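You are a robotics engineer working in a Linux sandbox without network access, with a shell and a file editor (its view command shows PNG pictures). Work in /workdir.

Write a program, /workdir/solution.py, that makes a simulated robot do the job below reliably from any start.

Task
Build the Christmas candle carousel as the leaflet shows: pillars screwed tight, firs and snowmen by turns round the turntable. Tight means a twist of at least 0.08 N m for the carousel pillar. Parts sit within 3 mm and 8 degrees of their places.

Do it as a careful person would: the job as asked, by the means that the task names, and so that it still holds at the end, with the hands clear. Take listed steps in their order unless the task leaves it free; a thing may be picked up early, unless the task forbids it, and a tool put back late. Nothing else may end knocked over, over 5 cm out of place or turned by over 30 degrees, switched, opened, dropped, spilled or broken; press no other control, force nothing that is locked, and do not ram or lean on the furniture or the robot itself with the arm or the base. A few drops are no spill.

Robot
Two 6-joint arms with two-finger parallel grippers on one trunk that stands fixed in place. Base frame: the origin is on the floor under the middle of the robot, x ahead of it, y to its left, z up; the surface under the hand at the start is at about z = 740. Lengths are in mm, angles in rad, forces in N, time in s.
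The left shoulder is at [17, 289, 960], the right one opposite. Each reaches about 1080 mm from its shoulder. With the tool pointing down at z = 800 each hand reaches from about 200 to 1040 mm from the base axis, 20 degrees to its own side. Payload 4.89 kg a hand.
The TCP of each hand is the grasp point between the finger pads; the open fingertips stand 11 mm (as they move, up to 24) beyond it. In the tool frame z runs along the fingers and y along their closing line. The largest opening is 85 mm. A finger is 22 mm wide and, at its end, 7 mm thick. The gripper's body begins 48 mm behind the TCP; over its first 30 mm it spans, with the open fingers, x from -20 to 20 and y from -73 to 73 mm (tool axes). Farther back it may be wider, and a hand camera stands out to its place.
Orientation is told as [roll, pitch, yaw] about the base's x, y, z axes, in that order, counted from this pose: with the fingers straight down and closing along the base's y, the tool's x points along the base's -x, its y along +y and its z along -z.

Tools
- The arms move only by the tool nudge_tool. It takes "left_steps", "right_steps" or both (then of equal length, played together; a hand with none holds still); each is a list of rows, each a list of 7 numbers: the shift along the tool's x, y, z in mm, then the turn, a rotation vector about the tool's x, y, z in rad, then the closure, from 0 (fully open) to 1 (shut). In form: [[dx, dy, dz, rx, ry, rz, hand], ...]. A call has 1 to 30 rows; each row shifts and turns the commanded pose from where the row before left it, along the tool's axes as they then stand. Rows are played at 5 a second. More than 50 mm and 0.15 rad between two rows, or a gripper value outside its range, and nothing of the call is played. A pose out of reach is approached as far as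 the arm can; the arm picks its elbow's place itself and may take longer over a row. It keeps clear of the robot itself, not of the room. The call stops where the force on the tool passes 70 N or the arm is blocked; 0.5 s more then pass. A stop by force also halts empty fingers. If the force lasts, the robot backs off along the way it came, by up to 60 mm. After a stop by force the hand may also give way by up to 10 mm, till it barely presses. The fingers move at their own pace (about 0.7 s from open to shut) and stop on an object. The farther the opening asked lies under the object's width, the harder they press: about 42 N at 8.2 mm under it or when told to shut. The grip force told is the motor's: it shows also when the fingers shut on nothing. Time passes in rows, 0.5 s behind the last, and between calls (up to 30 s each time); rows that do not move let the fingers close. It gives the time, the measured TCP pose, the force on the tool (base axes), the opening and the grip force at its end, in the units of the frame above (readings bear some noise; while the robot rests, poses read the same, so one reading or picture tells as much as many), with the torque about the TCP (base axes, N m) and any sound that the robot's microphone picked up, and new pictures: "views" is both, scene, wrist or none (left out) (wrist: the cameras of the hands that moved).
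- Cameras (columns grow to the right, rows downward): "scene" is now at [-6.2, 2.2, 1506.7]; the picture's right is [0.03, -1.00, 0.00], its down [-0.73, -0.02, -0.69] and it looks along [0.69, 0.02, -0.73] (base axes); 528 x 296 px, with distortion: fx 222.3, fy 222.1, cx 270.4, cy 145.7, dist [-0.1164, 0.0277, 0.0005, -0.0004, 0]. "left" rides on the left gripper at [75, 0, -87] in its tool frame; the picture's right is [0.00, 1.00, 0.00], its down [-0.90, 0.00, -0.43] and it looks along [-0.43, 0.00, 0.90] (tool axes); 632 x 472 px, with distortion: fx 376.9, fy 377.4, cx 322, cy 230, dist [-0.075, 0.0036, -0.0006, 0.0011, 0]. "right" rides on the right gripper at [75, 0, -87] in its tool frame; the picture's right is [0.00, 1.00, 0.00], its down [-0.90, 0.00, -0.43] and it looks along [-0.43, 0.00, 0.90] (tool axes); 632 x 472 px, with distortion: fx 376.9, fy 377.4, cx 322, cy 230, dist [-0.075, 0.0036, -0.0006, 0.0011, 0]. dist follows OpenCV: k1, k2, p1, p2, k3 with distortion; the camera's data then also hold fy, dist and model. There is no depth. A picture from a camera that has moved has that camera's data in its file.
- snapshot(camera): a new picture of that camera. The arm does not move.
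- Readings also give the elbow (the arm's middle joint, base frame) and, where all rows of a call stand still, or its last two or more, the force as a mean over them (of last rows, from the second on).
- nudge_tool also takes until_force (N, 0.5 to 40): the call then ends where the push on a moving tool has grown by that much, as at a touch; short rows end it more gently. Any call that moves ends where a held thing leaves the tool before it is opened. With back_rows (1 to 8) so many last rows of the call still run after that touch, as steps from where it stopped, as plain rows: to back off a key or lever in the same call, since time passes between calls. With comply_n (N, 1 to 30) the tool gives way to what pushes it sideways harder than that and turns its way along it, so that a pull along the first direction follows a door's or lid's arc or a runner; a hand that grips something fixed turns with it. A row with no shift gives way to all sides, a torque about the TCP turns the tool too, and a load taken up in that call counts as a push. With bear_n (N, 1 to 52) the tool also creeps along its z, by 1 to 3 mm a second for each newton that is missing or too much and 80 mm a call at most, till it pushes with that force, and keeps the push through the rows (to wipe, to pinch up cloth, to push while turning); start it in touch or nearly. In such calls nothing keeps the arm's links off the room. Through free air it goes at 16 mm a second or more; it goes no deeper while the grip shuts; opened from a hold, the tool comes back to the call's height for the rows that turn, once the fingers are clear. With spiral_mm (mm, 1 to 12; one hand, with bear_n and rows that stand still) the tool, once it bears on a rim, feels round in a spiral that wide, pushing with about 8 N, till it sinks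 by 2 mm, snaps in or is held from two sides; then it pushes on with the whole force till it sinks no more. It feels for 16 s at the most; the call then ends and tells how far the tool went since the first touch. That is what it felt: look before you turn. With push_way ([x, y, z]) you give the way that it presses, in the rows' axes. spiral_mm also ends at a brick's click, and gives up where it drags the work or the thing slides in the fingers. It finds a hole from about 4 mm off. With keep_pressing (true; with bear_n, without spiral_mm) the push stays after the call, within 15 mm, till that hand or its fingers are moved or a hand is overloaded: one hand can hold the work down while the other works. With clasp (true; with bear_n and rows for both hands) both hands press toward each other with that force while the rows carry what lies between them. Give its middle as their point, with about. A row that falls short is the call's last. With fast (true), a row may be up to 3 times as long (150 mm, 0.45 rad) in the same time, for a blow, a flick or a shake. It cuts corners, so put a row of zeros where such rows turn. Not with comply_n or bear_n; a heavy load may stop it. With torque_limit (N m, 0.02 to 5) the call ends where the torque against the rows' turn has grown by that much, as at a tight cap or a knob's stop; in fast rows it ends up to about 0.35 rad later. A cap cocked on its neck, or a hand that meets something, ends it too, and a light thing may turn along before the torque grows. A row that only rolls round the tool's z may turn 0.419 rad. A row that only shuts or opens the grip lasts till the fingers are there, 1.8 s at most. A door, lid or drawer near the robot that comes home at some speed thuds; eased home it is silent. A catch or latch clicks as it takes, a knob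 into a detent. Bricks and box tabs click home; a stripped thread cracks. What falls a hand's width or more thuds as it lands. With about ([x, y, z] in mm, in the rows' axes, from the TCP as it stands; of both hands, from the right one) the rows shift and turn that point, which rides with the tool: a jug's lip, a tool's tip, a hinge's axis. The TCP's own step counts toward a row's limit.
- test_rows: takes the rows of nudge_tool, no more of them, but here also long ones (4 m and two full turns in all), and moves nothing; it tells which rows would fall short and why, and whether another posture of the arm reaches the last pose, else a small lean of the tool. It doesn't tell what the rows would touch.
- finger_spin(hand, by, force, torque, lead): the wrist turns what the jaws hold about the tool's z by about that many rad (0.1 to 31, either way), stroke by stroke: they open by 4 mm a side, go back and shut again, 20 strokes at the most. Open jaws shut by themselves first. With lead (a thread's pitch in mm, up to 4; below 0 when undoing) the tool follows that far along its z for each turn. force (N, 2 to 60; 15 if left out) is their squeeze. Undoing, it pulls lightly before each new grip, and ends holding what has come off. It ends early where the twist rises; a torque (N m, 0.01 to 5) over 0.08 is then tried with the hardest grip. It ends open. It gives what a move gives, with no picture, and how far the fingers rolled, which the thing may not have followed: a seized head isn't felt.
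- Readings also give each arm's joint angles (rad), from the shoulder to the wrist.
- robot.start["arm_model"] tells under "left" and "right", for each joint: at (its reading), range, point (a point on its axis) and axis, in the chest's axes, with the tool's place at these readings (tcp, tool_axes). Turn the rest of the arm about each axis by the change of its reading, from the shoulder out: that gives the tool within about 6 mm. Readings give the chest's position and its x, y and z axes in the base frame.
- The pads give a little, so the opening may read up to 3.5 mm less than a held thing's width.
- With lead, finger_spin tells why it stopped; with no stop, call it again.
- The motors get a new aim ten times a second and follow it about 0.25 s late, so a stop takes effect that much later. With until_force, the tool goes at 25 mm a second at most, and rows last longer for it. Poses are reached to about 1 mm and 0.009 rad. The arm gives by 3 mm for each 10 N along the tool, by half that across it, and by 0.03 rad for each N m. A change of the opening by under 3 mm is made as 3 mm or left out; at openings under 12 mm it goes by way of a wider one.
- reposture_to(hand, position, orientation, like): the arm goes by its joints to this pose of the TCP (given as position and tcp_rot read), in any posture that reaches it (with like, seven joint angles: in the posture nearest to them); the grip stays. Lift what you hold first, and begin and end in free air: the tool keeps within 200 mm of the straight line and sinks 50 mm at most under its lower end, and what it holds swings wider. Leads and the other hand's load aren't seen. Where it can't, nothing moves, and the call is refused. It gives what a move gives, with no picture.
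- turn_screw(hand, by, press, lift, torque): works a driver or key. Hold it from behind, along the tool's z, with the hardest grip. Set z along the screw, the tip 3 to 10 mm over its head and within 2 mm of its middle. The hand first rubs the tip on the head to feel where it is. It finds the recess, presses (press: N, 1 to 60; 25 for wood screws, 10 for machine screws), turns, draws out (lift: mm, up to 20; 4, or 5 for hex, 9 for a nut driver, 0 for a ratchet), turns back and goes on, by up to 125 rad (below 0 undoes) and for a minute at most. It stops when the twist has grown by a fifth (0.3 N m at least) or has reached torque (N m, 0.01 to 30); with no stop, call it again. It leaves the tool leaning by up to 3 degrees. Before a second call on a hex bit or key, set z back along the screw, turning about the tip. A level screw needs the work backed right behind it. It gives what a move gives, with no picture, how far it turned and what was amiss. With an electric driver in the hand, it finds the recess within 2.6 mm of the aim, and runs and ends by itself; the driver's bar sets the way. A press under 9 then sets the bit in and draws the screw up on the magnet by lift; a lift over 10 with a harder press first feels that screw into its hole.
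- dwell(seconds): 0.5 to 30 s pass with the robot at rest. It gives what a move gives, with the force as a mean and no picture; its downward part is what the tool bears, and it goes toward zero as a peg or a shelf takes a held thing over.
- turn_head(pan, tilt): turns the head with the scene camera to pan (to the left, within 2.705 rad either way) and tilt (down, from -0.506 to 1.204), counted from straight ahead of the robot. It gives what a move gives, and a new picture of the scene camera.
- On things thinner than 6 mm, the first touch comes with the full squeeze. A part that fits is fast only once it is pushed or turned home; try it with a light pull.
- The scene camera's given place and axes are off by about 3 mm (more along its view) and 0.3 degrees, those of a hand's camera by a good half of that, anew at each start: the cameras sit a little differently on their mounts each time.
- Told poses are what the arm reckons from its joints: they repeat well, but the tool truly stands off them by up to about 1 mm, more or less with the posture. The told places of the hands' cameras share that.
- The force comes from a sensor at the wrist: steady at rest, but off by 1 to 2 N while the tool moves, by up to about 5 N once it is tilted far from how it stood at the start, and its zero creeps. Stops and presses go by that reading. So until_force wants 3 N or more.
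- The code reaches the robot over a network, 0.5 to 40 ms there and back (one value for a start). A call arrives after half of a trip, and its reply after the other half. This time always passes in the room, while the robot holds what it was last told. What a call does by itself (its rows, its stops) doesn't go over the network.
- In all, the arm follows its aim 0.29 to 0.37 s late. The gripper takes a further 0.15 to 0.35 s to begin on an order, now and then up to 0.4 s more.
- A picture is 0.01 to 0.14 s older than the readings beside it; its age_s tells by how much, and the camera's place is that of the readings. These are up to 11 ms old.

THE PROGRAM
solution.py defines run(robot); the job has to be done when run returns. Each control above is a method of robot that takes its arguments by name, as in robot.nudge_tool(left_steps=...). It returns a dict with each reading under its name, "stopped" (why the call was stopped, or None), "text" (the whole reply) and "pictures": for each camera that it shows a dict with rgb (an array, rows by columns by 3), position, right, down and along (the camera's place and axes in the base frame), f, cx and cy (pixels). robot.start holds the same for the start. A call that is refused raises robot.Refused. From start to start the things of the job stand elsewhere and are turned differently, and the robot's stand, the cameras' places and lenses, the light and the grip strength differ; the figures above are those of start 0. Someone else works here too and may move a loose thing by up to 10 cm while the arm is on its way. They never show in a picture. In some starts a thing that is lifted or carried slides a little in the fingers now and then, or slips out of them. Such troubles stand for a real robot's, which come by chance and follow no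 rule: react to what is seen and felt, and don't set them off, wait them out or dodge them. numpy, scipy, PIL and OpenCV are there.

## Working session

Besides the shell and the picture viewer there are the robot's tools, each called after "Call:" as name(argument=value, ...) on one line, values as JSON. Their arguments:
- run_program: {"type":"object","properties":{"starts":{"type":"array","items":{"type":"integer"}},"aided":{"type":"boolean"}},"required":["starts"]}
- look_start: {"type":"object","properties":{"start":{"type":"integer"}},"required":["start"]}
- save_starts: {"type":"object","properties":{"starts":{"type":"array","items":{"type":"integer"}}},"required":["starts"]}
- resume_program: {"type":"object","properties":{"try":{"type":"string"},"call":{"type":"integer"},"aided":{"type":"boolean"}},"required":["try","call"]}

Start 0 reads:
t: 0.0
left_position: [548.0, 117.9, 1067.8]
left_tcp_rot: [0.0, -0.002, 0.0]
left_force: [0.0, 0.0, 0.0]
left_ft_torque: [0.0, 0.0, 0.0]
left_width: 85.3
left_grip_force: 0.1
left_joint angles: [0.318, 0.171, 0.0, 1.578, 1.749, 1.571, 0.318]
left_elbow: [126.0, 390.9, 1379.0]
right_position: [689.3, -337.0, 1012.6]
right_tcp_rot: [0.0, 0.0, 0.0]
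right_force: [0.0, 0.0, 0.0]
right_ft_torque: [0.0, 0.0, 0.0]
right_width: 85.3
right_grip_force: 0.1
right_joint angles: [-0.08, 0.344, 0.0, 1.499, 1.843, 1.571, -0.08]
right_elbow: [202.9, -425.0, 1360.0]
chest position: [-0.1, -0.1, 960.0]
chest axes: [[1.0, -0.0002, 0.0], [0.0002, 1.0, 0.0], [0.0, 0.0, 1.0]]
head pan, tilt: [0.028, 0.815]
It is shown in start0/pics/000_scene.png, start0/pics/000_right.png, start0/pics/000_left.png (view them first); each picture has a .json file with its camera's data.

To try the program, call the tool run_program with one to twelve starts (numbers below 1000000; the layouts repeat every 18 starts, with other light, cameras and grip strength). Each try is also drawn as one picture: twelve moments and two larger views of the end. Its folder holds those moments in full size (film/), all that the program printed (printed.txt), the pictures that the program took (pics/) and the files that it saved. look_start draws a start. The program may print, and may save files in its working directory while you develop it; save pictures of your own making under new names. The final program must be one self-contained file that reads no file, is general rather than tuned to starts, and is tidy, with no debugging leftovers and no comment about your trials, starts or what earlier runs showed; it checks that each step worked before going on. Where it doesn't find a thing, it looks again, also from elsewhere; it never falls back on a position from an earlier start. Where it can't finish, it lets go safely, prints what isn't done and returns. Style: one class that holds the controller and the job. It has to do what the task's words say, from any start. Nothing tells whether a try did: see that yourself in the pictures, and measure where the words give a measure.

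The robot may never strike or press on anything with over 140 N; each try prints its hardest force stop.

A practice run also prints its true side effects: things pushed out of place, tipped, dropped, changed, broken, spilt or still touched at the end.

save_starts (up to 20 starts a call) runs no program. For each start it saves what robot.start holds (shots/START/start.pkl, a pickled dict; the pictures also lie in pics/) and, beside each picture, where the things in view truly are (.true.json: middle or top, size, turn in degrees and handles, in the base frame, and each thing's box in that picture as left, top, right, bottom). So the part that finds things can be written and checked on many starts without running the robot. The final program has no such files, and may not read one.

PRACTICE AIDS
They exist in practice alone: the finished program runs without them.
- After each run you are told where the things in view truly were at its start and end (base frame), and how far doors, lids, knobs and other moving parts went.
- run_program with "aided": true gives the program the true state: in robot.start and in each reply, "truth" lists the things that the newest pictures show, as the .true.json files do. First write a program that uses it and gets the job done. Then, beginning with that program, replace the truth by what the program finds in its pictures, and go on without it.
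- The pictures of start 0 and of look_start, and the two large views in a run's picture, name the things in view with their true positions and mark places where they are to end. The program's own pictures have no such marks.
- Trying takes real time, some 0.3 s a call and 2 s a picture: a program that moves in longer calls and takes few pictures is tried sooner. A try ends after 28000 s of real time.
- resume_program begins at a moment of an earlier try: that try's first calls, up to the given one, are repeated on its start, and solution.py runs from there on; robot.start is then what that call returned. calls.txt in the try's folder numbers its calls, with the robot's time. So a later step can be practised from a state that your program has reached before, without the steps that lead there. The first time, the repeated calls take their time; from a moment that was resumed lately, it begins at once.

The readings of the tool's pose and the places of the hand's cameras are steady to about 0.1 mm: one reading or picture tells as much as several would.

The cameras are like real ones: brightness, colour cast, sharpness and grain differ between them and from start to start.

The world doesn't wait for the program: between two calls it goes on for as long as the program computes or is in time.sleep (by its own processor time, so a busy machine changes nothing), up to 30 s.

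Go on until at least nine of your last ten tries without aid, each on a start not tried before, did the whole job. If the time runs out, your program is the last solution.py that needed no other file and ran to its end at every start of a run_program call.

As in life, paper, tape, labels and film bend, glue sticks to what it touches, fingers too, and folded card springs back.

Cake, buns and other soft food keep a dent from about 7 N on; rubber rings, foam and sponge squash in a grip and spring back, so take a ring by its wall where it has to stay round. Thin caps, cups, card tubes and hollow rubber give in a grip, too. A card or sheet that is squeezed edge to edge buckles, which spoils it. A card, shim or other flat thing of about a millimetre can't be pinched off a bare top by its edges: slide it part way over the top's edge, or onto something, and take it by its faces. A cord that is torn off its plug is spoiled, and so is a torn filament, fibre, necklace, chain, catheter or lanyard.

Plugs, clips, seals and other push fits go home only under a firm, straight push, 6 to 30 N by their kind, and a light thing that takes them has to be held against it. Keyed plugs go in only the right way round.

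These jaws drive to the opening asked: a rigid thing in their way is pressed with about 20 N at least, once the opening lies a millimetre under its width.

```bash
cd /workdir; ls -laR . | head -50; cat start0/pics/*.json; nproc; free -g
```

```text
.:
total 16
drwxr-xr-x  4 agent agent 4096 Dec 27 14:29 .
drwxr-xr-x 22 root  root  4096 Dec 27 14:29 ..
drwxr-xr-x  2 agent agent 4096 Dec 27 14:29 pics
drwxr-xr-x  3 agent agent 4096 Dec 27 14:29 start0

./pics:
total 8
drwxr-xr-x 2 agent agent 4096 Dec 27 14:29 .
drwxr-xr-x 4 agent agent 4096 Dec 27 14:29 ..

./start0:
total 12
drwxr-xr-x 3 agent agent 4096 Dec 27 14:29 .
drwxr-xr-x 4 agent agent 4096 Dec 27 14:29 ..
drwxr-xr-x 2 agent agent 4096 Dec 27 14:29 pics

./start0/pics:
total 1104
drwxr-xr-x 2 agent agent   4096 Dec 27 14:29 .
drwxr-xr-x 3 agent agent   4096 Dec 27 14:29 ..
-rw-r--r-- 1 agent agent    270 Jan  1  1970 000_left.json
-rw-r--r-- 1 agent agent 421606 Jan  1  1970 000_left.png
-rw-r--r-- 1 agent agent    272 Jan  1  1970 000_right.json
-rw-r--r-- 1 agent agent 441927 Jan  1  1970 000_right.png
-rw-r--r-- 1 agent agent    272 Jan  1  1970 000_scene.json
-rw-r--r-- 1 agent agent 243845 Jan  1  1970 000_scene.png
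{"position": [471.9, 117.4, 1155.0], "right": [0.0015, 1.0, -0.0003], "down": [0.902, -0.0013, 0.4318], "along": [0.4318, -0.001, -0.902], "f": 376.9, "cx": 322.0, "cy": 230.0, "fy": 377.4, "dist": [-0.075, 0.0036, -0.0006, 0.0011, 0], "model": "radial", "age_s": 0.046}{"position": [613.6, -337.7, 1099.8], "right": [0.002, 1.0, -0.0002], "down": [0.9027, -0.0017, 0.4303], "along": [0.4303, -0.001, -0.9027], "f": 376.9, "cx": 322.0, "cy": 230.0, "fy": 377.4, "dist": [-0.075, 0.0036, -0.0006, 0.0011, 0], "model": "radial", "age_s": 0.023}{"position": [-6.2, 2.2, 1506.7], "right": [0.0272, -0.9996, 0.0], "down": [-0.7276, -0.0198, -0.6857], "along": [0.6855, 0.0187, -0.7278], "f": 222.3, "cx": 270.4, "cy": 145.7, "fy": 222.1, "dist": [-0.1164, 0.0277, 0.0005, -0.0004, 0], "model": "radial", "age_s": 0.024}2
               total        used        free      shared  buff/cache   available
Mem:               3           0           3           0           0           3
Swap:              0           0           0
```

View /workdir/start0/pics/000_scene.png

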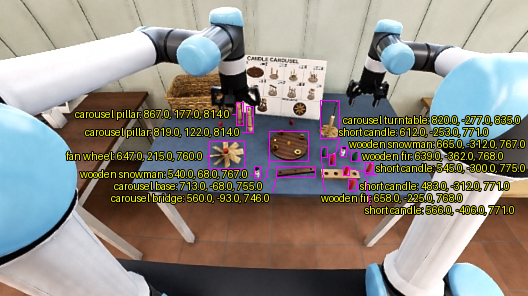

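View /workdir/start0/pics/000_right.png

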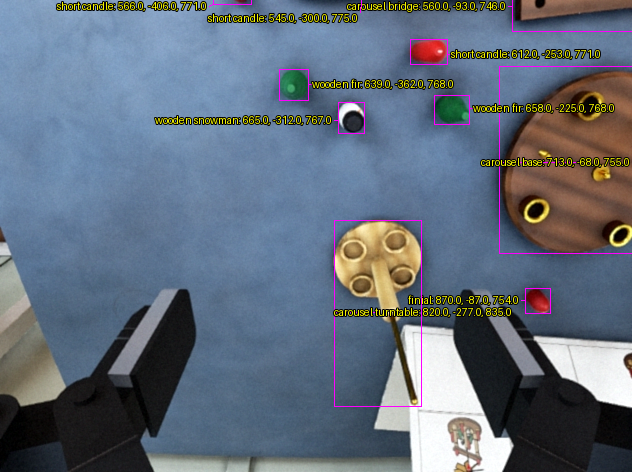

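View /workdir/start0/pics/000_left.png

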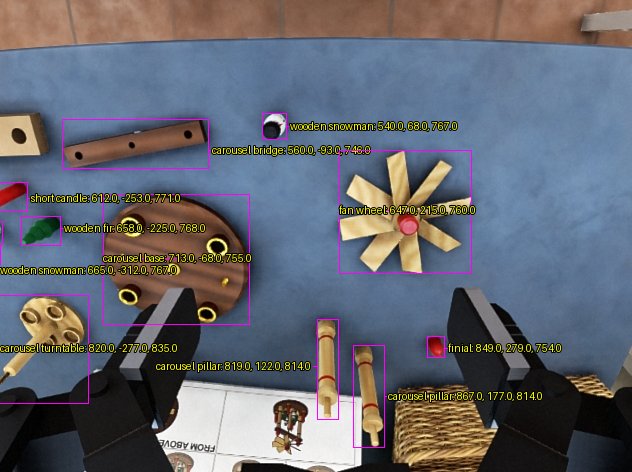

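Call:
save_starts(starts=[0,1,2,3,4,5,6,7,8,9,10,11,12,13,14,15,16,17])

```text
shots/0: start.pkl, pics/000_scene.true.json, pics/000_right.true.json, pics/000_left.true.json
shots/1: start.pkl, pics/000_scene.true.json, pics/000_right.true.json, pics/000_left.true.json
shots/2: start.pkl, pics/000_scene.true.json, pics/000_right.true.json, pics/000_left.true.json
shots/3: start.pkl, pics/000_scene.true.json, pics/000_right.true.json, pics/000_left.true.json
shots/4: start.pkl, pics/000_scene.true.json, pics/000_right.true.json, pics/000_left.true.json
shots/5: start.pkl, pics/000_scene.true.json, pics/000_right.true.json, pics/000_left.true.json
shots/6: start.pkl, pics/000_scene.true.json, pics/000_right.true.json, pics/000_left.true.json
shots/7: start.pkl, pics/000_scene.true.json, pics/000_right.true.json, pics/000_left.true.json
shots/8: start.pkl, pics/000_scene.true.json, pics/000_right.true.json, pics/000_left.true.json
shots/9: start.pkl, pics/000_scene.true.json, pics/000_right.true.json, pics/000_left.true.json
shots/10: start.pkl, pics/000_scene.true.json, pics/000_right.true.json, pics/000_left.true.json
shots/11: start.pkl, pics/000_scene.true.json, pics/000_right.true.json, pics/000_left.true.json
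shots/12: start.pkl, pics/000_scene.true.json, pics/000_right.true.json, pics/000_left.true.json
shots/13: start.pkl, pics/000_scene.true.json, pics/000_right.true.json, pics/000_left.true.json
shots/14: start.pkl, pics/000_scene.true.json, pics/000_right.true.json, pics/000_left.true.json
shots/15: start.pkl, pics/000_scene.true.json, pics/000_right.true.json, pics/000_left.true.json
shots/16: start.pkl, pics/000_scene.true.json, pics/000_right.true.json, pics/000_left.true.json
shots/17: start.pkl, pics/000_scene.true.json, pics/000_right.true.json, pics/000_left.true.json
```

```bash
cd /workdir; ls -R shots/0; cat shots/0/pics/000_scene.true.json; echo; python3 -c "
import pickle
d=pickle.load(open('shots/0/start.pkl','rb'))
for k,v in d.items():
    if k!='pictures': print(k, v)
for k,v in d['pictures'].items():
    print(k,{a:(b if a!='rgb' else b.shape) for a,b in v.items()})
"; python3 -V; pip list 2>/dev/null
```

```text
shots/0:
pics
start.pkl

shots/0/pics:
000_left.json
000_left.png
000_left.true.json
000_right.json
000_right.png
000_right.true.json
000_scene.json
000_scene.png
000_scene.true.json
{"time_s": 0.0, "things": [{"name": "carousel base", "centre": [713.0, -68.0, 755.0], "size": [184.0, 184.0, 31.0], "yaw": -105.0, "tilt": 0, "foot_top_z": [740.0, 771.0], "box": [269, 131, 308, 161]}, {"name": "finial", "centre": [849.0, 279.0, 754.0], "size": [20.0, 20.0, 29.0], "yaw": -177.0, "tilt": 0, "foot_top_z": [740.0, 769.0]}, {"name": "finial", "centre": [870.0, -87.0, 754.0], "size": [20.0, 20.0, 29.0], "yaw": 179.0, "tilt": 0, "foot_top_z": [740.0, 769.0]}, {"name": "carousel turntable", "centre": [820.0, -277.0, 835.0], "size": [92.0, 92.0, 190.0], "yaw": 59.0, "tilt": 0, "foot_top_z": [740.0, 930.0], "box": [320, 100, 339, 138]}, {"name": "wooden fir",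 "centre": [658.0, -225.0, 768.0], "size": [24.0, 24.0, 56.0], "yaw": 178.0, "tilt": 0, "foot_top_z": [740.0, 796.0], "box": [321, 147, 327, 157]}, {"name": "wooden snowman", "centre": [540.0, 68.0, 767.0], "size": [22.0, 22.0, 54.0], "yaw": -154.0, "tilt": 0, "foot_top_z": [740.0, 794.0], "box": [254, 166, 260, 178]}, {"name": "wooden fir", "centre": [639.0, -362.0, 768.0], "size": [24.0, 24.0, 56.0], "yaw": -145.0, "tilt": 0, "foot_top_z": [740.0, 796.0], "box": [351, 151, 358, 161]}, {"name": "wooden snowman", "centre": [665.0, -312.0, 767.0], "size": [22.0, 22.0, 54.0], "yaw": -125.0, "tilt": 0, "foot_top_z": [740.0, 794.0], "box": [340, 146, 346, 156]}, {"name": "carousel bridge", "centre": [560.0, -93.0, 746.0], "size": [164.0, 24.0, 12.0], "yaw": -81.0, "tilt": 0, "foot_top_z": [740.0, 752.0], "box": [276, 166, 315, 177]}, {"name": "fan wheel", "centre": [647.0, 215.0, 760.0], "size": [154.0, 154.0, 40.0], "yaw": -32.0, "tilt": 0, "foot_top_z": [740.0, 780.0], "box": [209, 141, 244, 168]}, {"name": "short candle", "centre": [612.0, -253.0, 771.0], "size": [16.0, 16.0, 62.0], "yaw": 57.0, "tilt": 0, "foot_top_z": [740.0, 802.0], "box": [329, 154, 335, 165]}, {"name": "short candle", "centre": [483.0, -312.0, 771.0], "size": [16.0, 16.0, 62.0], "yaw": -29.0, "tilt": 0, "foot_top_z": [740.0, 802.0], "box": [348, 179, 356, 190]}, {"name": "short candle", "centre": [545.0, -300.0, 775.0], "size": [16.0, 16.0, 62.0], "yaw": -90.0, "tilt": 0, "foot_top_z": [744.0, 806.0], "box": [343, 166, 349, 175]}, {"name": "short candle", "centre": [566.0, -406.0, 771.0], "size": [16.0, 16.0, 62.0], "yaw": 83.0, "tilt": 0, "foot_top_z": [740.0, 802.0], "box": [365, 162, 373, 174]}, {"name": "carousel pillar", "centre": [819.0, 122.0, 814.0], "size": [25.0, 25.0, 149.0], "yaw": -89.0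, "tilt": 0, "foot_top_z": [740.0, 889.0], "box": [246, 106, 253, 132]}, {"name": "carousel pillar", "centre": [867.0, 177.0, 814.0], "size": [25.0, 25.0, 149.0], "yaw": -54.0, "tilt": 0, "foot_top_z": [740.0, 889.0], "box": [236, 102, 243, 125]}]}
stopped None
text t: 0.0
left_position: [548.0, 117.9, 1067.8]
left_tcp_rot: [0.0, -0.002, 0.0]
left_force: [0.0, 0.0, 0.0]
left_ft_torque: [0.0, 0.0, 0.0]
left_width: 85.3
left_grip_force: 0.1
left_joint angles: [0.318, 0.171, 0.0, 1.578, 1.749, 1.571, 0.318]
left_elbow: [126.0, 390.9, 1379.0]
right_position: [689.3, -337.0, 1012.6]
right_tcp_rot: [0.0, 0.0, 0.0]
right_force: [0.0, 0.0, 0.0]
right_ft_torque: [0.0, 0.0, 0.0]
right_width: 85.3
right_grip_force: 0.1
right_joint angles: [-0.08, 0.344, 0.0, 1.499, 1.843, 1.571, -0.08]
right_elbow: [202.9, -425.0, 1360.0]
chest position: [-0.1, -0.1, 960.0]
chest axes: [[1.0, -0.0002, 0.0], [0.0002, 1.0, 0.0], [0.0, 0.0, 1.0]]
head pan, tilt: [0.028, 0.815]
t 0.0
left_position [548.0, 117.9, 1067.8]
left_tcp_rot [0.0, -0.002, 0.0]
left_force [0.0, 0.0, 0.0]
left_ft_torque [0.0, 0.0, 0.0]
left_width 85.3
left_grip_force 0.1
left_joint angles [0.318, 0.171, 0.0, 1.578, 1.749, 1.571, 0.318]
left_elbow [126.0, 390.9, 1379.0]
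right_position [689.3, -337.0, 1012.6]
right_tcp_rot [0.0, 0.0, 0.0]
right_force [0.0, 0.0, 0.0]
right_ft_torque [0.0, 0.0, 0.0]
right_width 85.3
right_grip_force 0.1
right_joint angles [-0.08, 0.344, 0.0, 1.499, 1.843, 1.571, -0.08]
right_elbow [202.9, -425.0, 1360.0]
chest position [-0.1, -0.1, 960.0]
chest axes [[1.0, -0.0002, 0.0], [0.0002, 1.0, 0.0], [0.0, 0.0, 1.0]]
head pan, tilt [0.028, 0.815]
arm_model {'left': {'at': [0.31817, 0.17017, 0.0, 1.57795, 1.74952, 1.57062, 0.31835], 'range': [[-2.96706, 2.96706], [-1.65806, 1.95477], [0.0, 0.0], [0.03491, 2.86234], [-1.15192, 4.76475], [-2.96706, 2.96706], [-3.05433, 3.05433]], 'point': [[60.0, 420.0, 0.0], [16.8, 288.9, 0.0], [16.8, 288.9, 0.0], [126.2, 390.8, 418.9], [492.7, 270.1, 349.7], [452.9, 149.5, 349.7], [548.0, 118.1, 249.8]], 'axis': [[0.0, 0.0, -1.0], [0.3129, 0.9498, 0.0], [0.0, 0.0, 0.0], [0.3129, 0.9498, 0.0], [-0.3129, -0.9498, 0.0], [0.9498, -0.3129, 0.0013], [-0.0012, 0.0005, 1.0]], 'slides': [False, False, False, False, False, False, False], 'tcp': [548.2, 118.0, 107.8], 'tool_axes': [[-1.0, -0.0002, -0.0012], [-0.0002, 1.0, -0.0005], [0.0012, -0.0005, -1.0]]}, 'right': {'at': [-0.08116, 0.34331, 0.0, 1.49994, 1.84307, 1.57115, -0.08098], 'range': [[-2.96706, 2.96706], [-1.65806, 1.95477], [0.0, 0.0], [0.03491, 2.86234], [-1.15192, 4.76475], [-2.96706, 2.96706], [-3.05433, 3.05433]], 'point': [[60.0, -420.0, 0.0], [71.2, -282.5, 0.0], [71.2, -282.5, 0.0], [203.2, -424.6, 400.2], [579.4, -455.2, 294.7], [589.7, -328.6, 294.7], [689.4, -336.8, 194.7]], 'axis': [[0.0, 0.0, 1.0], [0.0811, 0.9967, 0.0], [0.0, 0.0, 0.0], [0.0811, 0.9967, 0.0], [-0.0811, -0.9967, 0.0], [-0.9967, 0.0811, 0.0003], [-0.0003, -0.0003, -1.0]], 'slides': [False, False, False, False, False, False, False], 'tcp': [689.3, -336.8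, 52.6], 'tool_axes': [[-1.0, 0.0002, 0.0003], [0.0002, 1.0, -0.0003], [-0.0003, -0.0003, -1.0]]}}
scene {'position': array([  -6.2,    2.2, 1506.7]), 'right': array([ 0.0272, -0.9996,  0.    ]), 'down': array([-0.7276, -0.0198, -0.6857]), 'along': array([ 0.6855,  0.0187, -0.7278]), 'f': 222.3, 'cx': 270.4, 'cy': 145.7, 'fy': 222.1, 'dist': array([-0.1164,  0.0277,  0.0005, -0.0004,  0.    ]), 'model': 'radial', 'age_s': 0.024, 'rgb': (296, 528, 3)}
right {'position': array([ 613.6, -337.7, 1099.8]), 'right': array([ 2.e-03,  1.e+00, -2.e-04]), 'down': array([ 0.9027, -0.0017,  0.4303]), 'along': array([ 0.4303, -0.001 , -0.9027]), 'f': 376.9, 'cx': 322.0, 'cy': 230.0, 'fy': 377.4, 'dist': array([-0.075 ,  0.0036, -0.0006,  0.0011,  0.    ]), 'model': 'radial', 'age_s': 0.023, 'rgb': (472, 632, 3)}
left {'position': array([ 471.9,  117.4, 1155. ]), 'right': array([ 1.5e-03,  1.0e+00, -3.0e-04]), 'down': array([ 0.902 , -0.0013,  0.4318]), 'along': array([ 0.4318, -0.001 , -0.902 ]), 'f': 376.9, 'cx': 322.0, 'cy': 230.0, 'fy': 377.4, 'dist': array([-0.075 ,  0.0036, -0.0006,  0.0011,  0.    ]), 'model': 'radial', 'age_s': 0.046, 'rgb': (472, 632, 3)}
Python 3.13.15
```

```bash
cd /workdir; python3 -c "
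import numpy, scipy, cv2, PIL
print(numpy.__version__, scipy.__version__, cv2.__version__, PIL.__version__)
try:
    import matplotlib; print('mpl')
except Exception as e: print(e)
try:
    import sklearn; print('sk')
except Exception as e: print(e)
try:
    import torch; print('torch')
except Exception as e: print(e)
"; which gcc g++ cc
mkdir -p dev; cat > dev/mont.py <<'E'
import pickle, numpy as np, cv2
from PIL import Image
for g in range(3):
    ims=[]
    for s in range(g*6,g*6+6):
        d=pickle.load(open(f'shots/{s}/start.pkl','rb'))
        im=d['pictures']['scene']['rgb'][30:230,130:430]
        im=cv2.resize(im,None,fx=2.5,fy=2.5,interpolation=cv2.INTER_CUBIC)
        cv2.putText(im,str(s),(5,30),0,1,(255,0,0),2)
        ims.append(im)
    Image.fromarray(np.vstack([np.hstack(ims[i:i+2]) for i in (0,2,4)])).save(f'dev/m{g}.png')
E
python3 dev/mont.py
```

```text
2.3.5 1.16.1 4.12.0 12.3.0
No module named 'matplotlib'
No module named 'sklearn'
No module named 'torch'which: no gcc in (/usr/local/sbin:/usr/local/bin:/usr/sbin:/usr/bin:/sbin:/bin)
which: no g++ in (/usr/local/sbin:/usr/local/bin:/usr/sbin:/usr/bin:/sbin:/bin)
which: no cc in (/usr/local/sbin:/usr/local/bin:/usr/sbin:/usr/bin:/sbin:/bin)
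```

View /workdir/dev/m0.png

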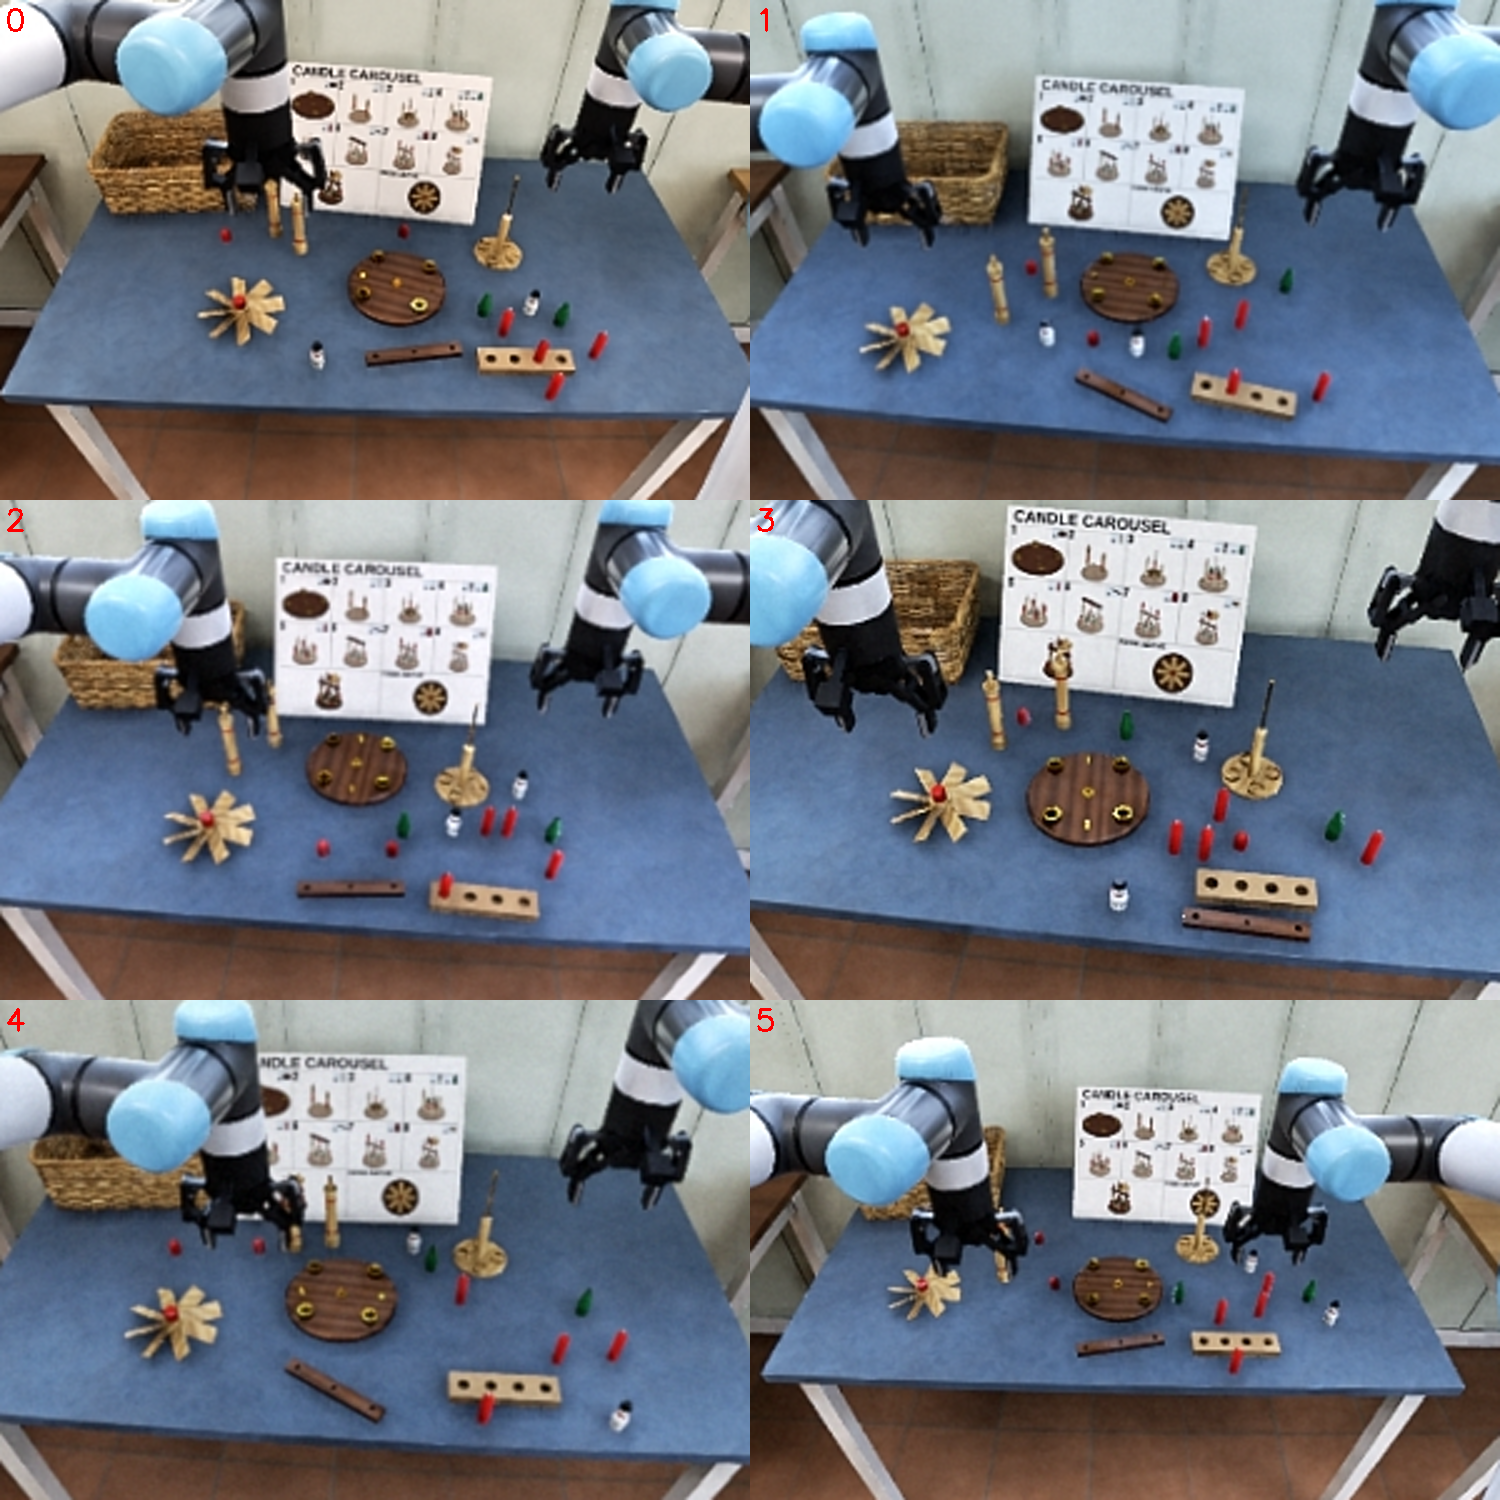

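View /workdir/dev/m1.png

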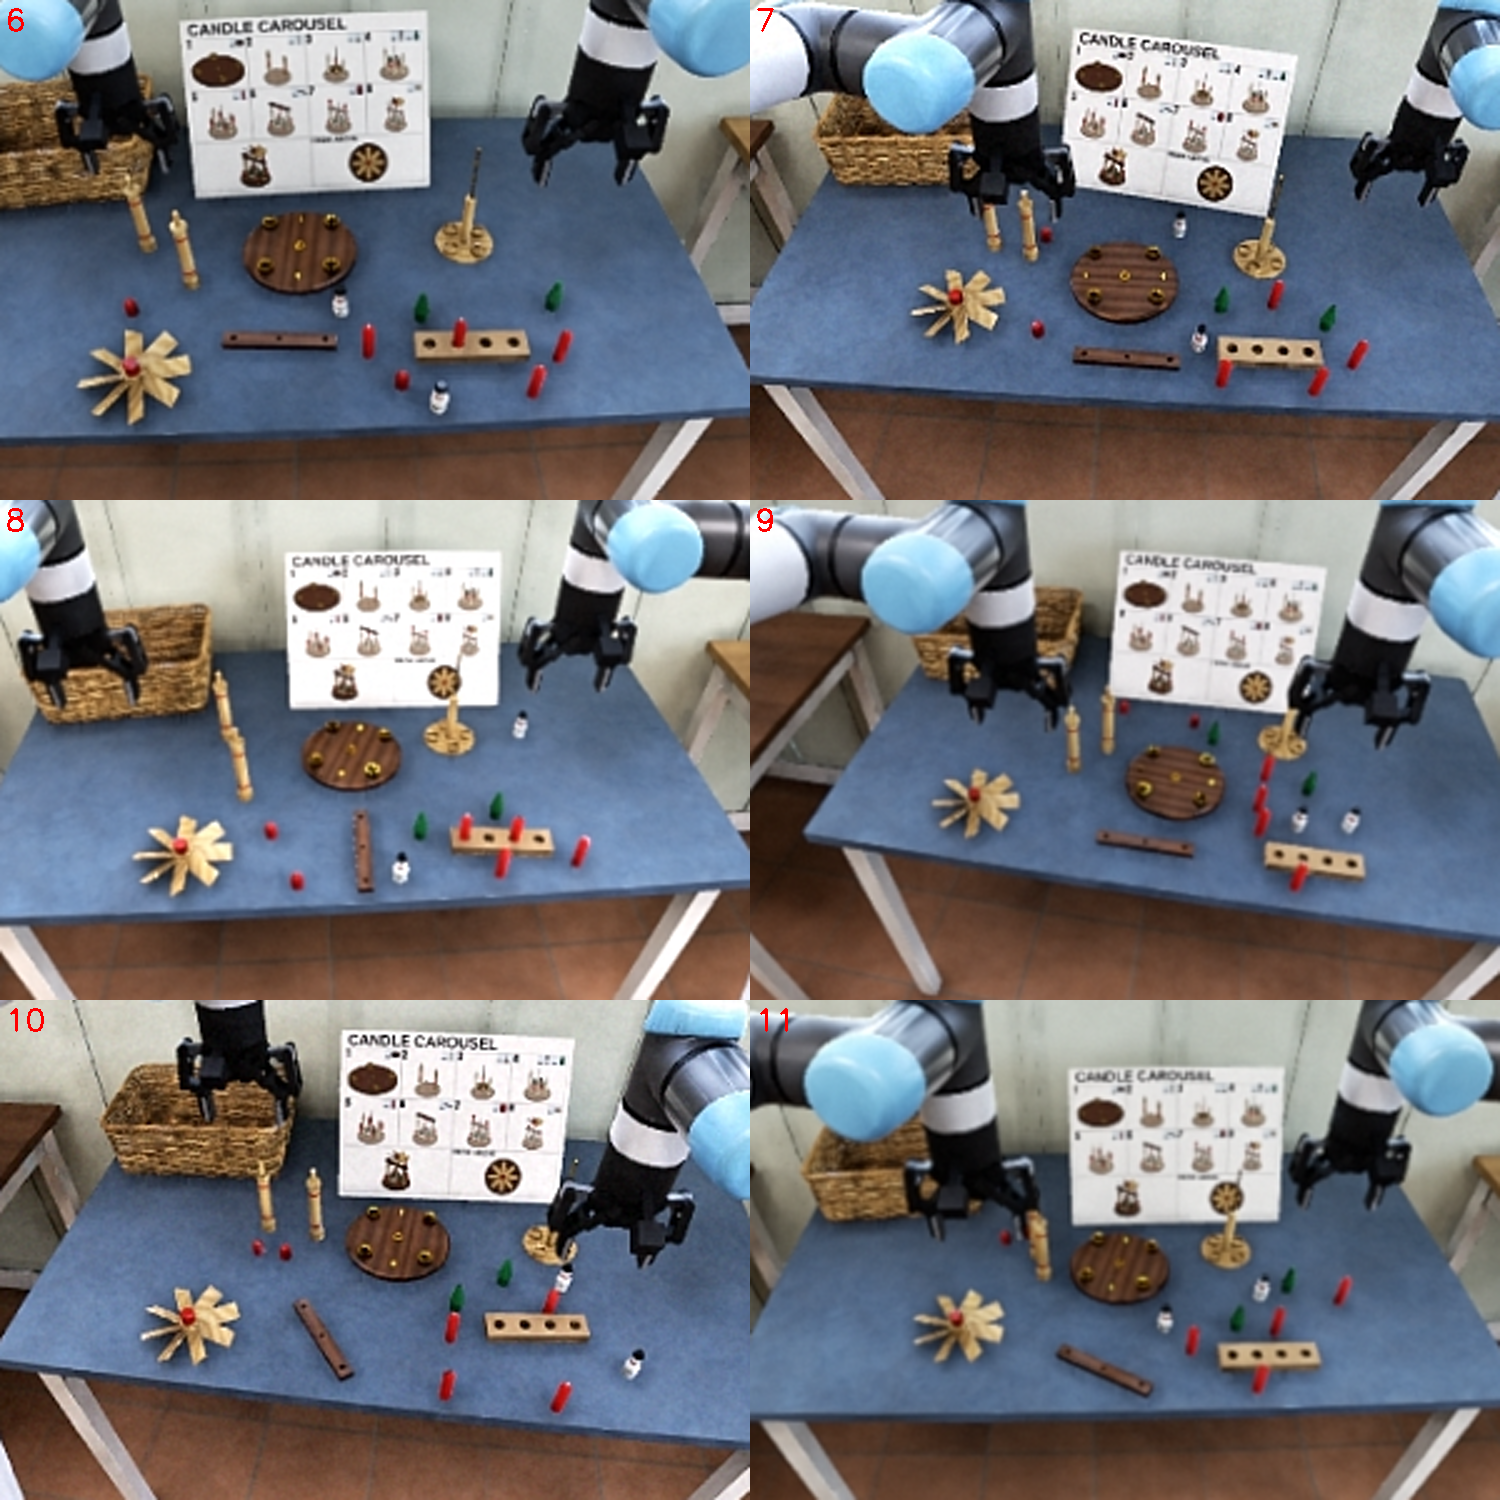

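View /workdir/dev/m2.png

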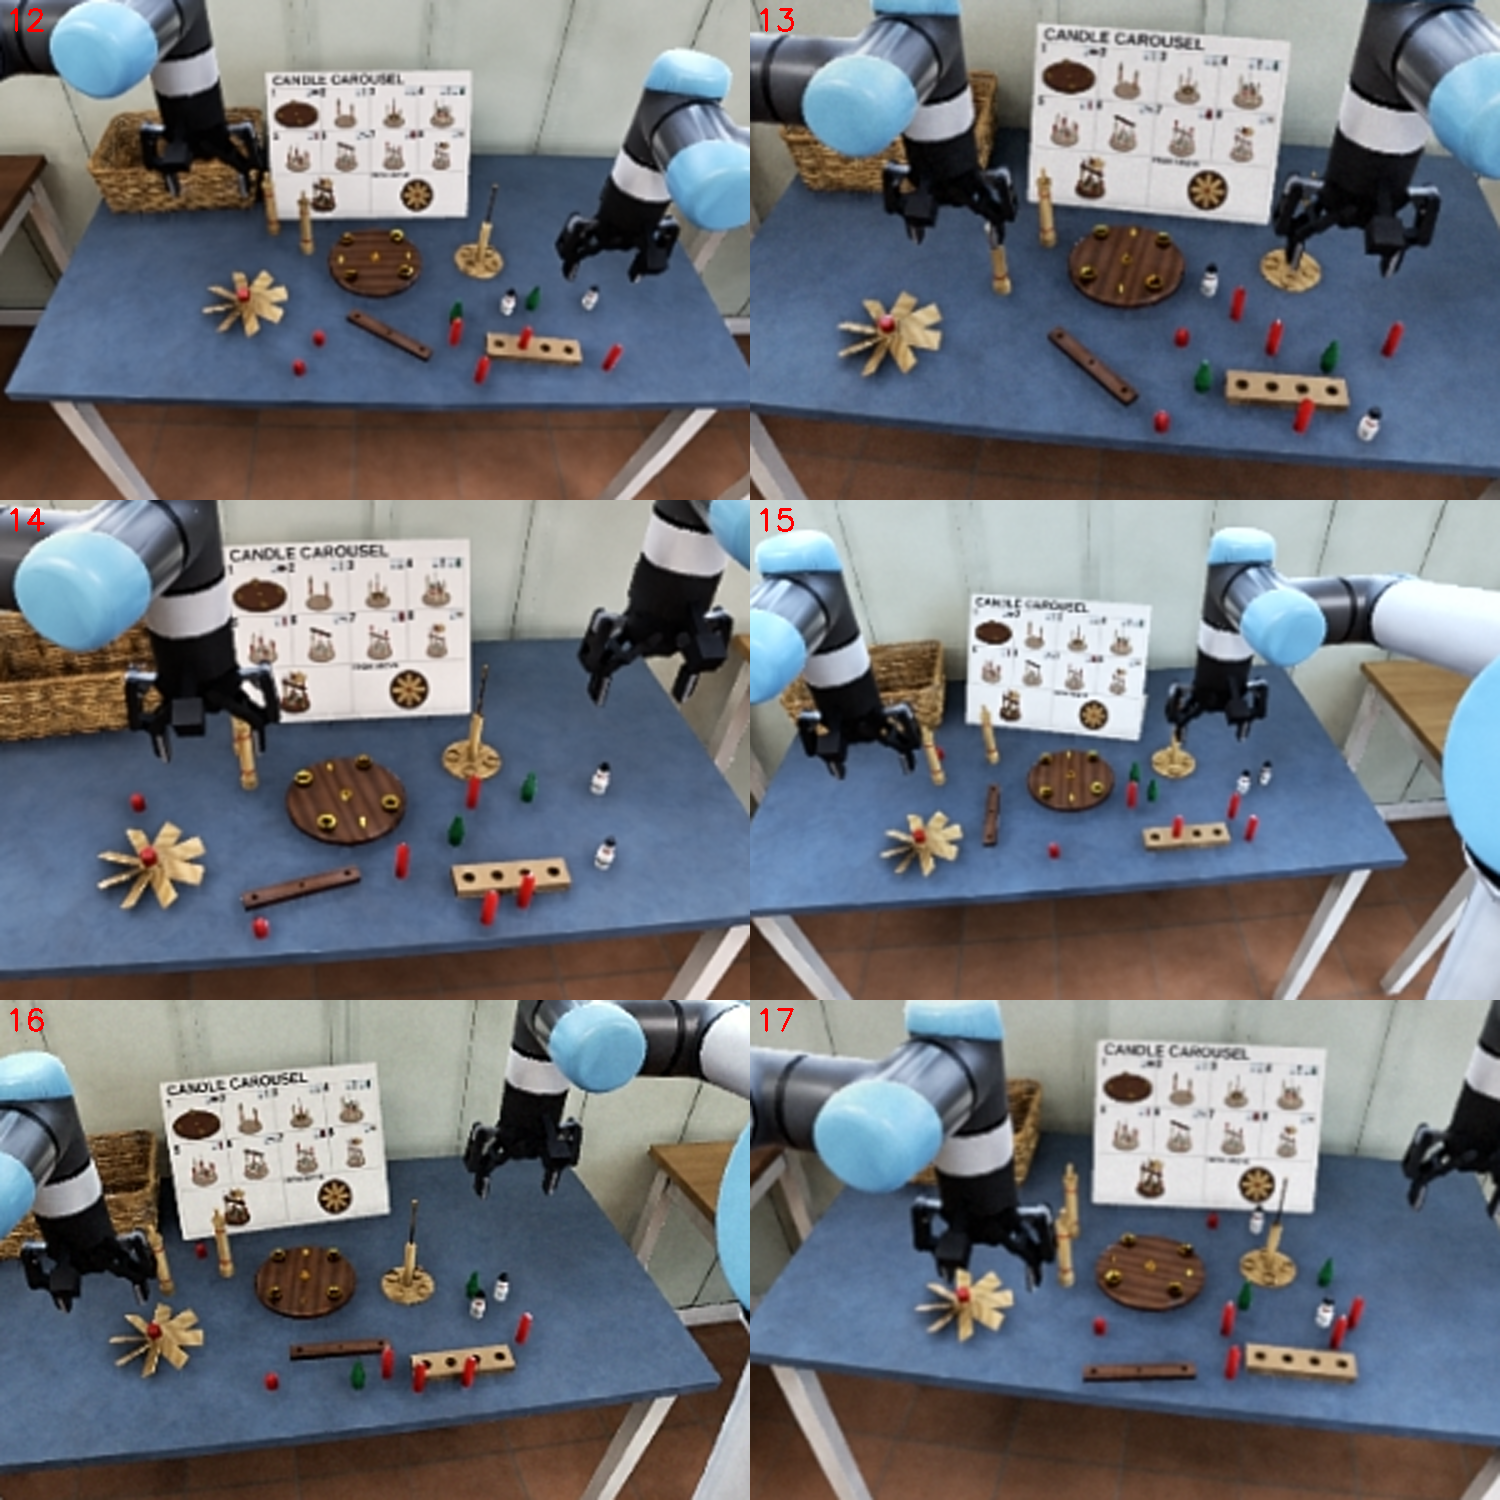

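```bash
cd /workdir; python3 - <<'E'
import json,pickle
for s in range(18):
    d=pickle.load(open(f'shots/{s}/start.pkl','rb'))
    t=json.load(open(f'shots/{s}/pics/000_scene.true.json'))['things']
    print(s,'L',d['left_position'],d['left_tcp_rot'],'R',d['right_position'],d['right_tcp_rot'],d['head pan, tilt'], 'chest',d['chest position'])
    print('   ','; '.join(f"{x['name'].split()[-1][:5]} {int(x['centre'][0])},{int(x['centre'][1])}"+(f" y{int(x['yaw'])}" if x['name'] in('carousel base','carousel bridge') else '')+(f" z{int(x['foot_top_z'][0])}" if x['foot_top_z'][0]!=740 else '') for x in t))
E
```

```text
0 L [548.0, 117.9, 1067.8] [0.0, -0.002, 0.0] R [689.3, -337.0, 1012.6] [0.0, 0.0, 0.0] [0.028, 0.815] chest [-0.1, -0.1, 960.0]
    base 713,-68 y-105; finia 849,279; finia 870,-87; turnt 820,-277; fir 658,-225; snowm 540,68; fir 639,-362; snowm 665,-312; bridg 560,-93 y-81; wheel 647,215; candl 612,-253; candl 483,-312; candl 545,-300 z744; candl 566,-406; pilla 819,122; pilla 867,177
1 L [610.2, 350.5, 1004.9] [-0.002, -0.002, 0.0] R [633.8, -248.9, 1064.4] [0.0, 0.0, 0.0] [0.093, 0.75] chest [-0.2, 0.0, 960.0]
    base 821,32 y-94; finia 681,85; finia 854,223; turnt 898,-163; fir 665,-53; snowm 676,164; fir 846,-262; snowm 668,11; bridg 572,28 y-115; wheel 655,409; candl 745,-168; candl 586,-142 z744; candl 696,-101; candl 595,-282; pilla 798,177; pilla 722,252
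2 L [595.9, 232.1, 989.9] [0.0, -0.002, -0.002] R [686.2, -260.7, 986.5] [0.0, 0.0, 0.0] [0.077, 0.803] chest [-0.2, 0.0, 959.8]
    base 781,58 y-3; finia 595,-12; finia 588,99; turnt 753,-132; fir 636,-29; snowm 745,-231; fir 642,-274; snowm 650,-111; bridg 517,49 y-85; wheel 620,294; candl 511,-92 z744; candl 649,-166; candl 650,-201; candl 567,-263; pilla 846,220; pilla 765,282
3 L [530.1, 313.1, 1015.1] [0.0, 0.0, 0.0] R [645.9, -271.0, 1076.5] [0.0, 0.0, 0.0] [0.113, 0.812] chest [0.0, -0.1, 959.9]
    base 689,115 y7; finia 627,-112; finia 858,247; turnt 768,-133; fir 838,71; snowm 804,-51; fir 659,-246; snowm 509,51; bridg 492,-117 y88; wheel 652,332; candl 608,-19; candl 601,-60; candl 676,-82; candl 619,-292; pilla 859,178; pilla 796,275
4 L [584.1, 176.8, 984.2] [0.0, 0.0, 0.0] R [635.2, -275.7, 1037.2] [0.0, 0.002, -0.002] [0.065, 0.801] chest [-0.1, 0.0, 960.2]
    base 713,71 y-92; finia 817,379; finia 830,227; turnt 835,-167; fir 802,-79; snowm 850,-48; fir 714,-327; snowm 498,-340; bridg 532,68 y60; wheel 643,335; candl 725,-126; candl 497,-147; candl 609,-269; candl 621,-359; pilla 859,99; pilla 842,165
5 L [529.2, 185.4, 1031.0] [0.0, 0.0, 0.0] R [626.3, -236.8, 980.3] [0.0, 0.0, 0.002] [0.03, 0.766] chest [0.1, 0.1, 959.9]
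    base 792,-11 y-89; finia 801,118; finia 949,168; turnt 931,-189; fir 765,-133; snowm 716,-430; fir 776,-401; snowm 865,-297; bridg 644,-17 y-78; wheel 770,385; candl 730,-291; candl 708,-208; candl 590,-219; candl 786,-314; pilla 825,230; pilla 878,227
6 L [703.1, 256.4, 992.0] [0.0, 0.0, 0.0] R [573.5, -280.4, 1054.8] [0.0, 0.0, -0.002] [-0.045, 0.827] chest [0.1, -0.1, 959.8]
    base 781,50 y178; finia 520,-90; finia 669,306; turnt 797,-221; fir 637,-130; snowm 481,-136; fir 650,-333; snowm 655,-11; bridg 600,79 y-94; wheel 545,279; candl 574,-48; candl 574,-175 z744; candl 552,-318; candl 495,-268; pilla 725,220; pilla 812,304
7 L [543.1, 139.1, 1022.9] [0.0, 0.0, 0.0] R [656.0, -372.2, 986.3] [0.0, 0.0, 0.0] [0.056, 0.848] chest [0.0, -0.1, 960.0]
    base 685,2 y-87; finia 788,150; finia 569,137; turnt 760,-241; fir 638,-161; snowm 817,-96; fir 609,-332; snowm 556,-119; bridg 524,-7 y-91; wheel 613,277; candl 490,-151; candl 650,-249; candl 482,-292; candl 535,-362; pilla 743,172; pilla 764,242
8 L [659.6, 281.1, 1056.2] [0.0, -0.002, 0.0] R [680.1, -330.2, 1034.4] [0.0, 0.0, 0.0] [-0.056, 0.764] chest [-0.1, 0.1, 960.1]
    base 881,-52 y162; finia 698,90; finia 593,48; turnt 926,-241; fir 681,-151; snowm 599,-110; fir 718,-284; snowm 931,-379; bridg 654,-57 y-1; wheel 658,228; candl 593,-265; candl 659,-218 z744; candl 651,-298 z744; candl 606,-391; pilla 792,138; pilla 957,181
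9 L [514.0, 222.7, 1051.2] [0.0, 0.001, 0.0] R [533.7, -171.6, 1072.9] [0.002, 0.0, 0.0] [0.185, 0.819] chest [0.1, -0.0, 959.9]
    base 740,15 y-93; finia 936,141; finia 916,-10; turnt 895,-189; fir 869,-49; snowm 674,-207; fir 763,-230; snowm 688,-298; bridg 587,51 y89; wheel 623,360; candl 648,-140; candl 702,-138; candl 545,-198; candl 784,-151; pilla 814,154; pilla 747,207
10 L [645.1, 232.9, 1081.8] [0.0, 0.0, 0.0] R [519.7, -210.1, 1014.3] [0.0, 0.0, 0.0] [0.131, 0.838] chest [0.0, -0.1, 960.0]
    base 784,34 y-2; finia 732,225; finia 738,275; turnt 819,-237; fir 651,-70; snowm 719,-248; fir 718,-149; snowm 555,-335; bridg 560,133 y36; wheel 557,343; candl 482,-58; candl 586,-63; candl 654,-217; candl 481,-219; pilla 790,180; pilla 801,271
11 L [544.1, 133.5, 1060.7] [0.0, 0.0, 0.0] R [624.1, -323.2, 1039.9] [0.0, 0.0, 0.0] [-0.009, 0.784] chest [0.0, 0.2, 960.1]
    base 813,-48 y167; finia 900,170; finia 917,126; turnt 863,-255; fir 666,-240; snowm 739,-297; fir 756,-350; snowm 669,-118; bridg 578,-14 y60; wheel 672,228; candl 615,-157; candl 538,-252; candl 653,-304; candl 722,-437; pilla 801,91; pilla 858,106
12 L [570.9, 196.1, 1076.2] [0.0, 0.0, 0.0] R [507.2, -331.7, 989.9] [0.002, 0.0, -0.002] [0.017, 0.826] chest [-0.2, 0.0, 960.0]
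    base 768,-32 y96; finia 574,67; finia 512,97; turnt 781,-241; fir 624,-175; snowm 667,-434; fir 660,-322; snowm 653,-275; bridg 589,-55 y-123; wheel 657,208; candl 576,-168; candl 557,-283 z744; candl 499,-202; candl 524,-429; pilla 810,104; pilla 866,179
13 L [598.0, 236.8, 984.2] [0.0, -0.002, 0.0] R [532.3, -175.6, 1042.7] [0.0, 0.0, 0.0] [0.098, 0.775] chest [-0.0, -0.0, 960.1]
    base 822,53 y-5; finia 528,-16; finia 676,-38; turnt 846,-209; fir 597,-67; snowm 786,-78; fir 650,-243; snowm 541,-281; bridg 617,86 y-132; wheel 641,382; candl 671,-165; candl 734,-117; candl 542,-195; candl 684,-335; pilla 758,240; pilla 875,187
14 L [553.6, 89.8, 1049.2] [0.0, 0.0, 0.0] R [559.8, -357.8, 1088.2] [0.0, 0.0, 0.0] [-0.089, 0.757] chest [-0.1, 0.1, 960.1]
    base 771,-65 y-162; finia 540,65; finia 788,256; turnt 851,-279; fir 677,-218; snowm 616,-423; fir 757,-348; snowm 768,-469; bridg 606,10 y-77; wheel 660,221; candl 622,-130; candl 533,-233; candl 555,-288; candl 749,-257; pilla 909,99; pilla 829,85
15 L [544.1, 246.5, 1054.3] [0.0, 0.0, 0.002] R [617.1, -234.2, 1014.3] [0.0, 0.0, 0.0] [-0.093, 0.763] chest [-0.1, -0.2, 960.0]
    base 828,-22 y180; finia 634,21; finia 943,271; turnt 867,-249; fir 819,-156; snowm 792,-432; fir 763,-185; snowm 770,-379; bridg 747,141 y0; wheel 677,271; candl 749,-140; candl 645,-210 z744; candl 635,-352; candl 697,-335; pilla 922,148; pilla 863,262
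16 L [562.6, 208.7, 990.6] [0.0, -0.002, -0.004] R [641.8, -327.5, 1049.3] [0.0, 0.0, 0.0] [-0.145, 0.756] chest [-0.0, -0.1, 960.0]
    base 824,-50 y174; finia 934,140; finia 600,21; turnt 794,-233; fir 584,-111; snowm 743,-390; fir 755,-342; snowm 707,-338; bridg 656,-93 y88; wheel 714,207; candl 563,-201; candl 595,-158; candl 562,-278; candl 637,-392; pilla 876,91; pilla 839,198
17 L [519.1, 211.5, 1030.2] [0.0, 0.0, 0.0] R [687.5, -302.9, 1060.3] [0.0, -0.002, 0.0] [0.141, 0.745] chest [-0.1, 0.2, 960.0]
    base 870,59 y-97; finia 1024,-43; finia 728,125; turnt 915,-140; fir 814,-98; snowm 797,-224; fir 890,-234; snowm 1025,-122; bridg 648,55 y-80; wheel 749,348; candl 751,-70; candl 664,-77; candl 794,-268; candl 746,-237; pilla 835,198; pilla 962,209
```

```bash
cd /workdir; cat > dev/base0.py <<'E'
import numpy as np, cv2, pickle
from scipy.spatial.transform import Rotation as Rot
R0=np.diag([-1.,1,-1])
def rpy(r): return Rot.from_euler('xyz',r).as_matrix()@R0
class C:
    def __init__(s,robot):
        s.r=robot; s.last=robot.start
    def pose(s,h):
        return np.array(s.last[h+'_position'],float), rpy(s.last[h+'_tcp_rot'])
    def call(s,name,**k):
        s.last=getattr(s.r,name)(**k); return s.last
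    def rows(s,h,p,R,g,step=45,astep=.14,start=None):
        p0,Ra=start or s.pose(h)
        rv=Rot.from_matrix(Ra.T@R).as_rotvec()
        n=int(max(1,np.ceil(np.linalg.norm(p-p0)/step),np.ceil(np.linalg.norm(rv)/astep)))
        out=[]
        for i in range(n):
            Ri=Ra@Rot.from_rotvec(rv*i/n).as_matrix()
            out.append([*(Ri.T@(p-p0)/n),*(rv/n),g])
        return [[float(v) for v in r] for r in out]
    def go(s,h,p,r=(0,0,0),g=0,views=None,step=45,**k):
        rows=s.rows(h,np.array(p,float),rpy(r),g,step)
        if views: k['views']=views
        for i in range(0,len(rows),30):
            o=s.call('nudge_tool',**{h+'_steps':rows[i:i+30]},**k)
        print(h,'to',np.round(p,1),np.round(r,2),'->',o[h+'_position'],o[h+'_tcp_rot'],o['stopped'],'F',o[h+'_force'],'w',o[h+'_width'],'t',o['t'])
        return o
    def snap(s,h):
        return s.call('snapshot',camera=h)
E
cat > dev/e1.py <<'E'
def run(robot):
    c=C(robot)
    T=robot.start['truth']
    print(T)
    c.go('left',[548,350,1067])
    o=c.go('right',[700,-90,1050],(0,-0.6,0),views='wrist'); print(o['text']); print(o.keys())
    c.go('right',[800,-20,1000],(0,-0.8,0),views='wrist')
    c.go('right',[800,-160,1000],(0,-0.8,0),views='wrist')
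    c.go('right',[850,-20,930],(0,-0.8,0),views='wrist')
    c.go('right',[850,-120,930],(0,-0.8,0),views='wrist')
    c.go('right',[850,-20,870],(0,-0.8,0),views='wrist')
    c.go('right',[850,-120,870],(0,-0.8,0),views='wrist')
    c.go('right',[700,-68,870],(0,0,0),views='wrist')
    c.go('right',[700,-68,830],(0,0,0),views='wrist')
    c.go('right',[560,-93,820],(0,0,0),views='wrist')
    c.go('right',[545,-300,850],(0,0,0),views='wrist')
    c.go('right',[640,-290,850],(0,0,0),views='wrist')
    c.go('right',[760,-277,860],(0,-0.3,0),views='wrist')
    c.go('right',[700,-277,900],(0,-0.7,0),views='wrist')
    c.go('right',[700,-277,1000],(0,0,0))
    c.go('right',[820,-277,1000],(0,0,0),views='wrist')
    c.go('left',[640,215,840],(0,0,0),views='wrist')
    c.go('left',[600,215,840],(0,-0.6,0),views='wrist')
    c.go('left',[740,140,880],(0,-0.7,0),views='wrist')
    c.go('left',[740,140,960],(0,0,0))
    c.go('left',[819,122,950],(0,0,0),views='wrist')
    c.go('left',[849,279,950],(0,0,0))
    c.go('left',[849,279,810],(0,0,0),views='wrist')
    c.go('left',[849,279,1000],(0,0,0),views='scene')
E
cat dev/base0.py dev/e1.py > solution.py
```

```text
(no output)
```

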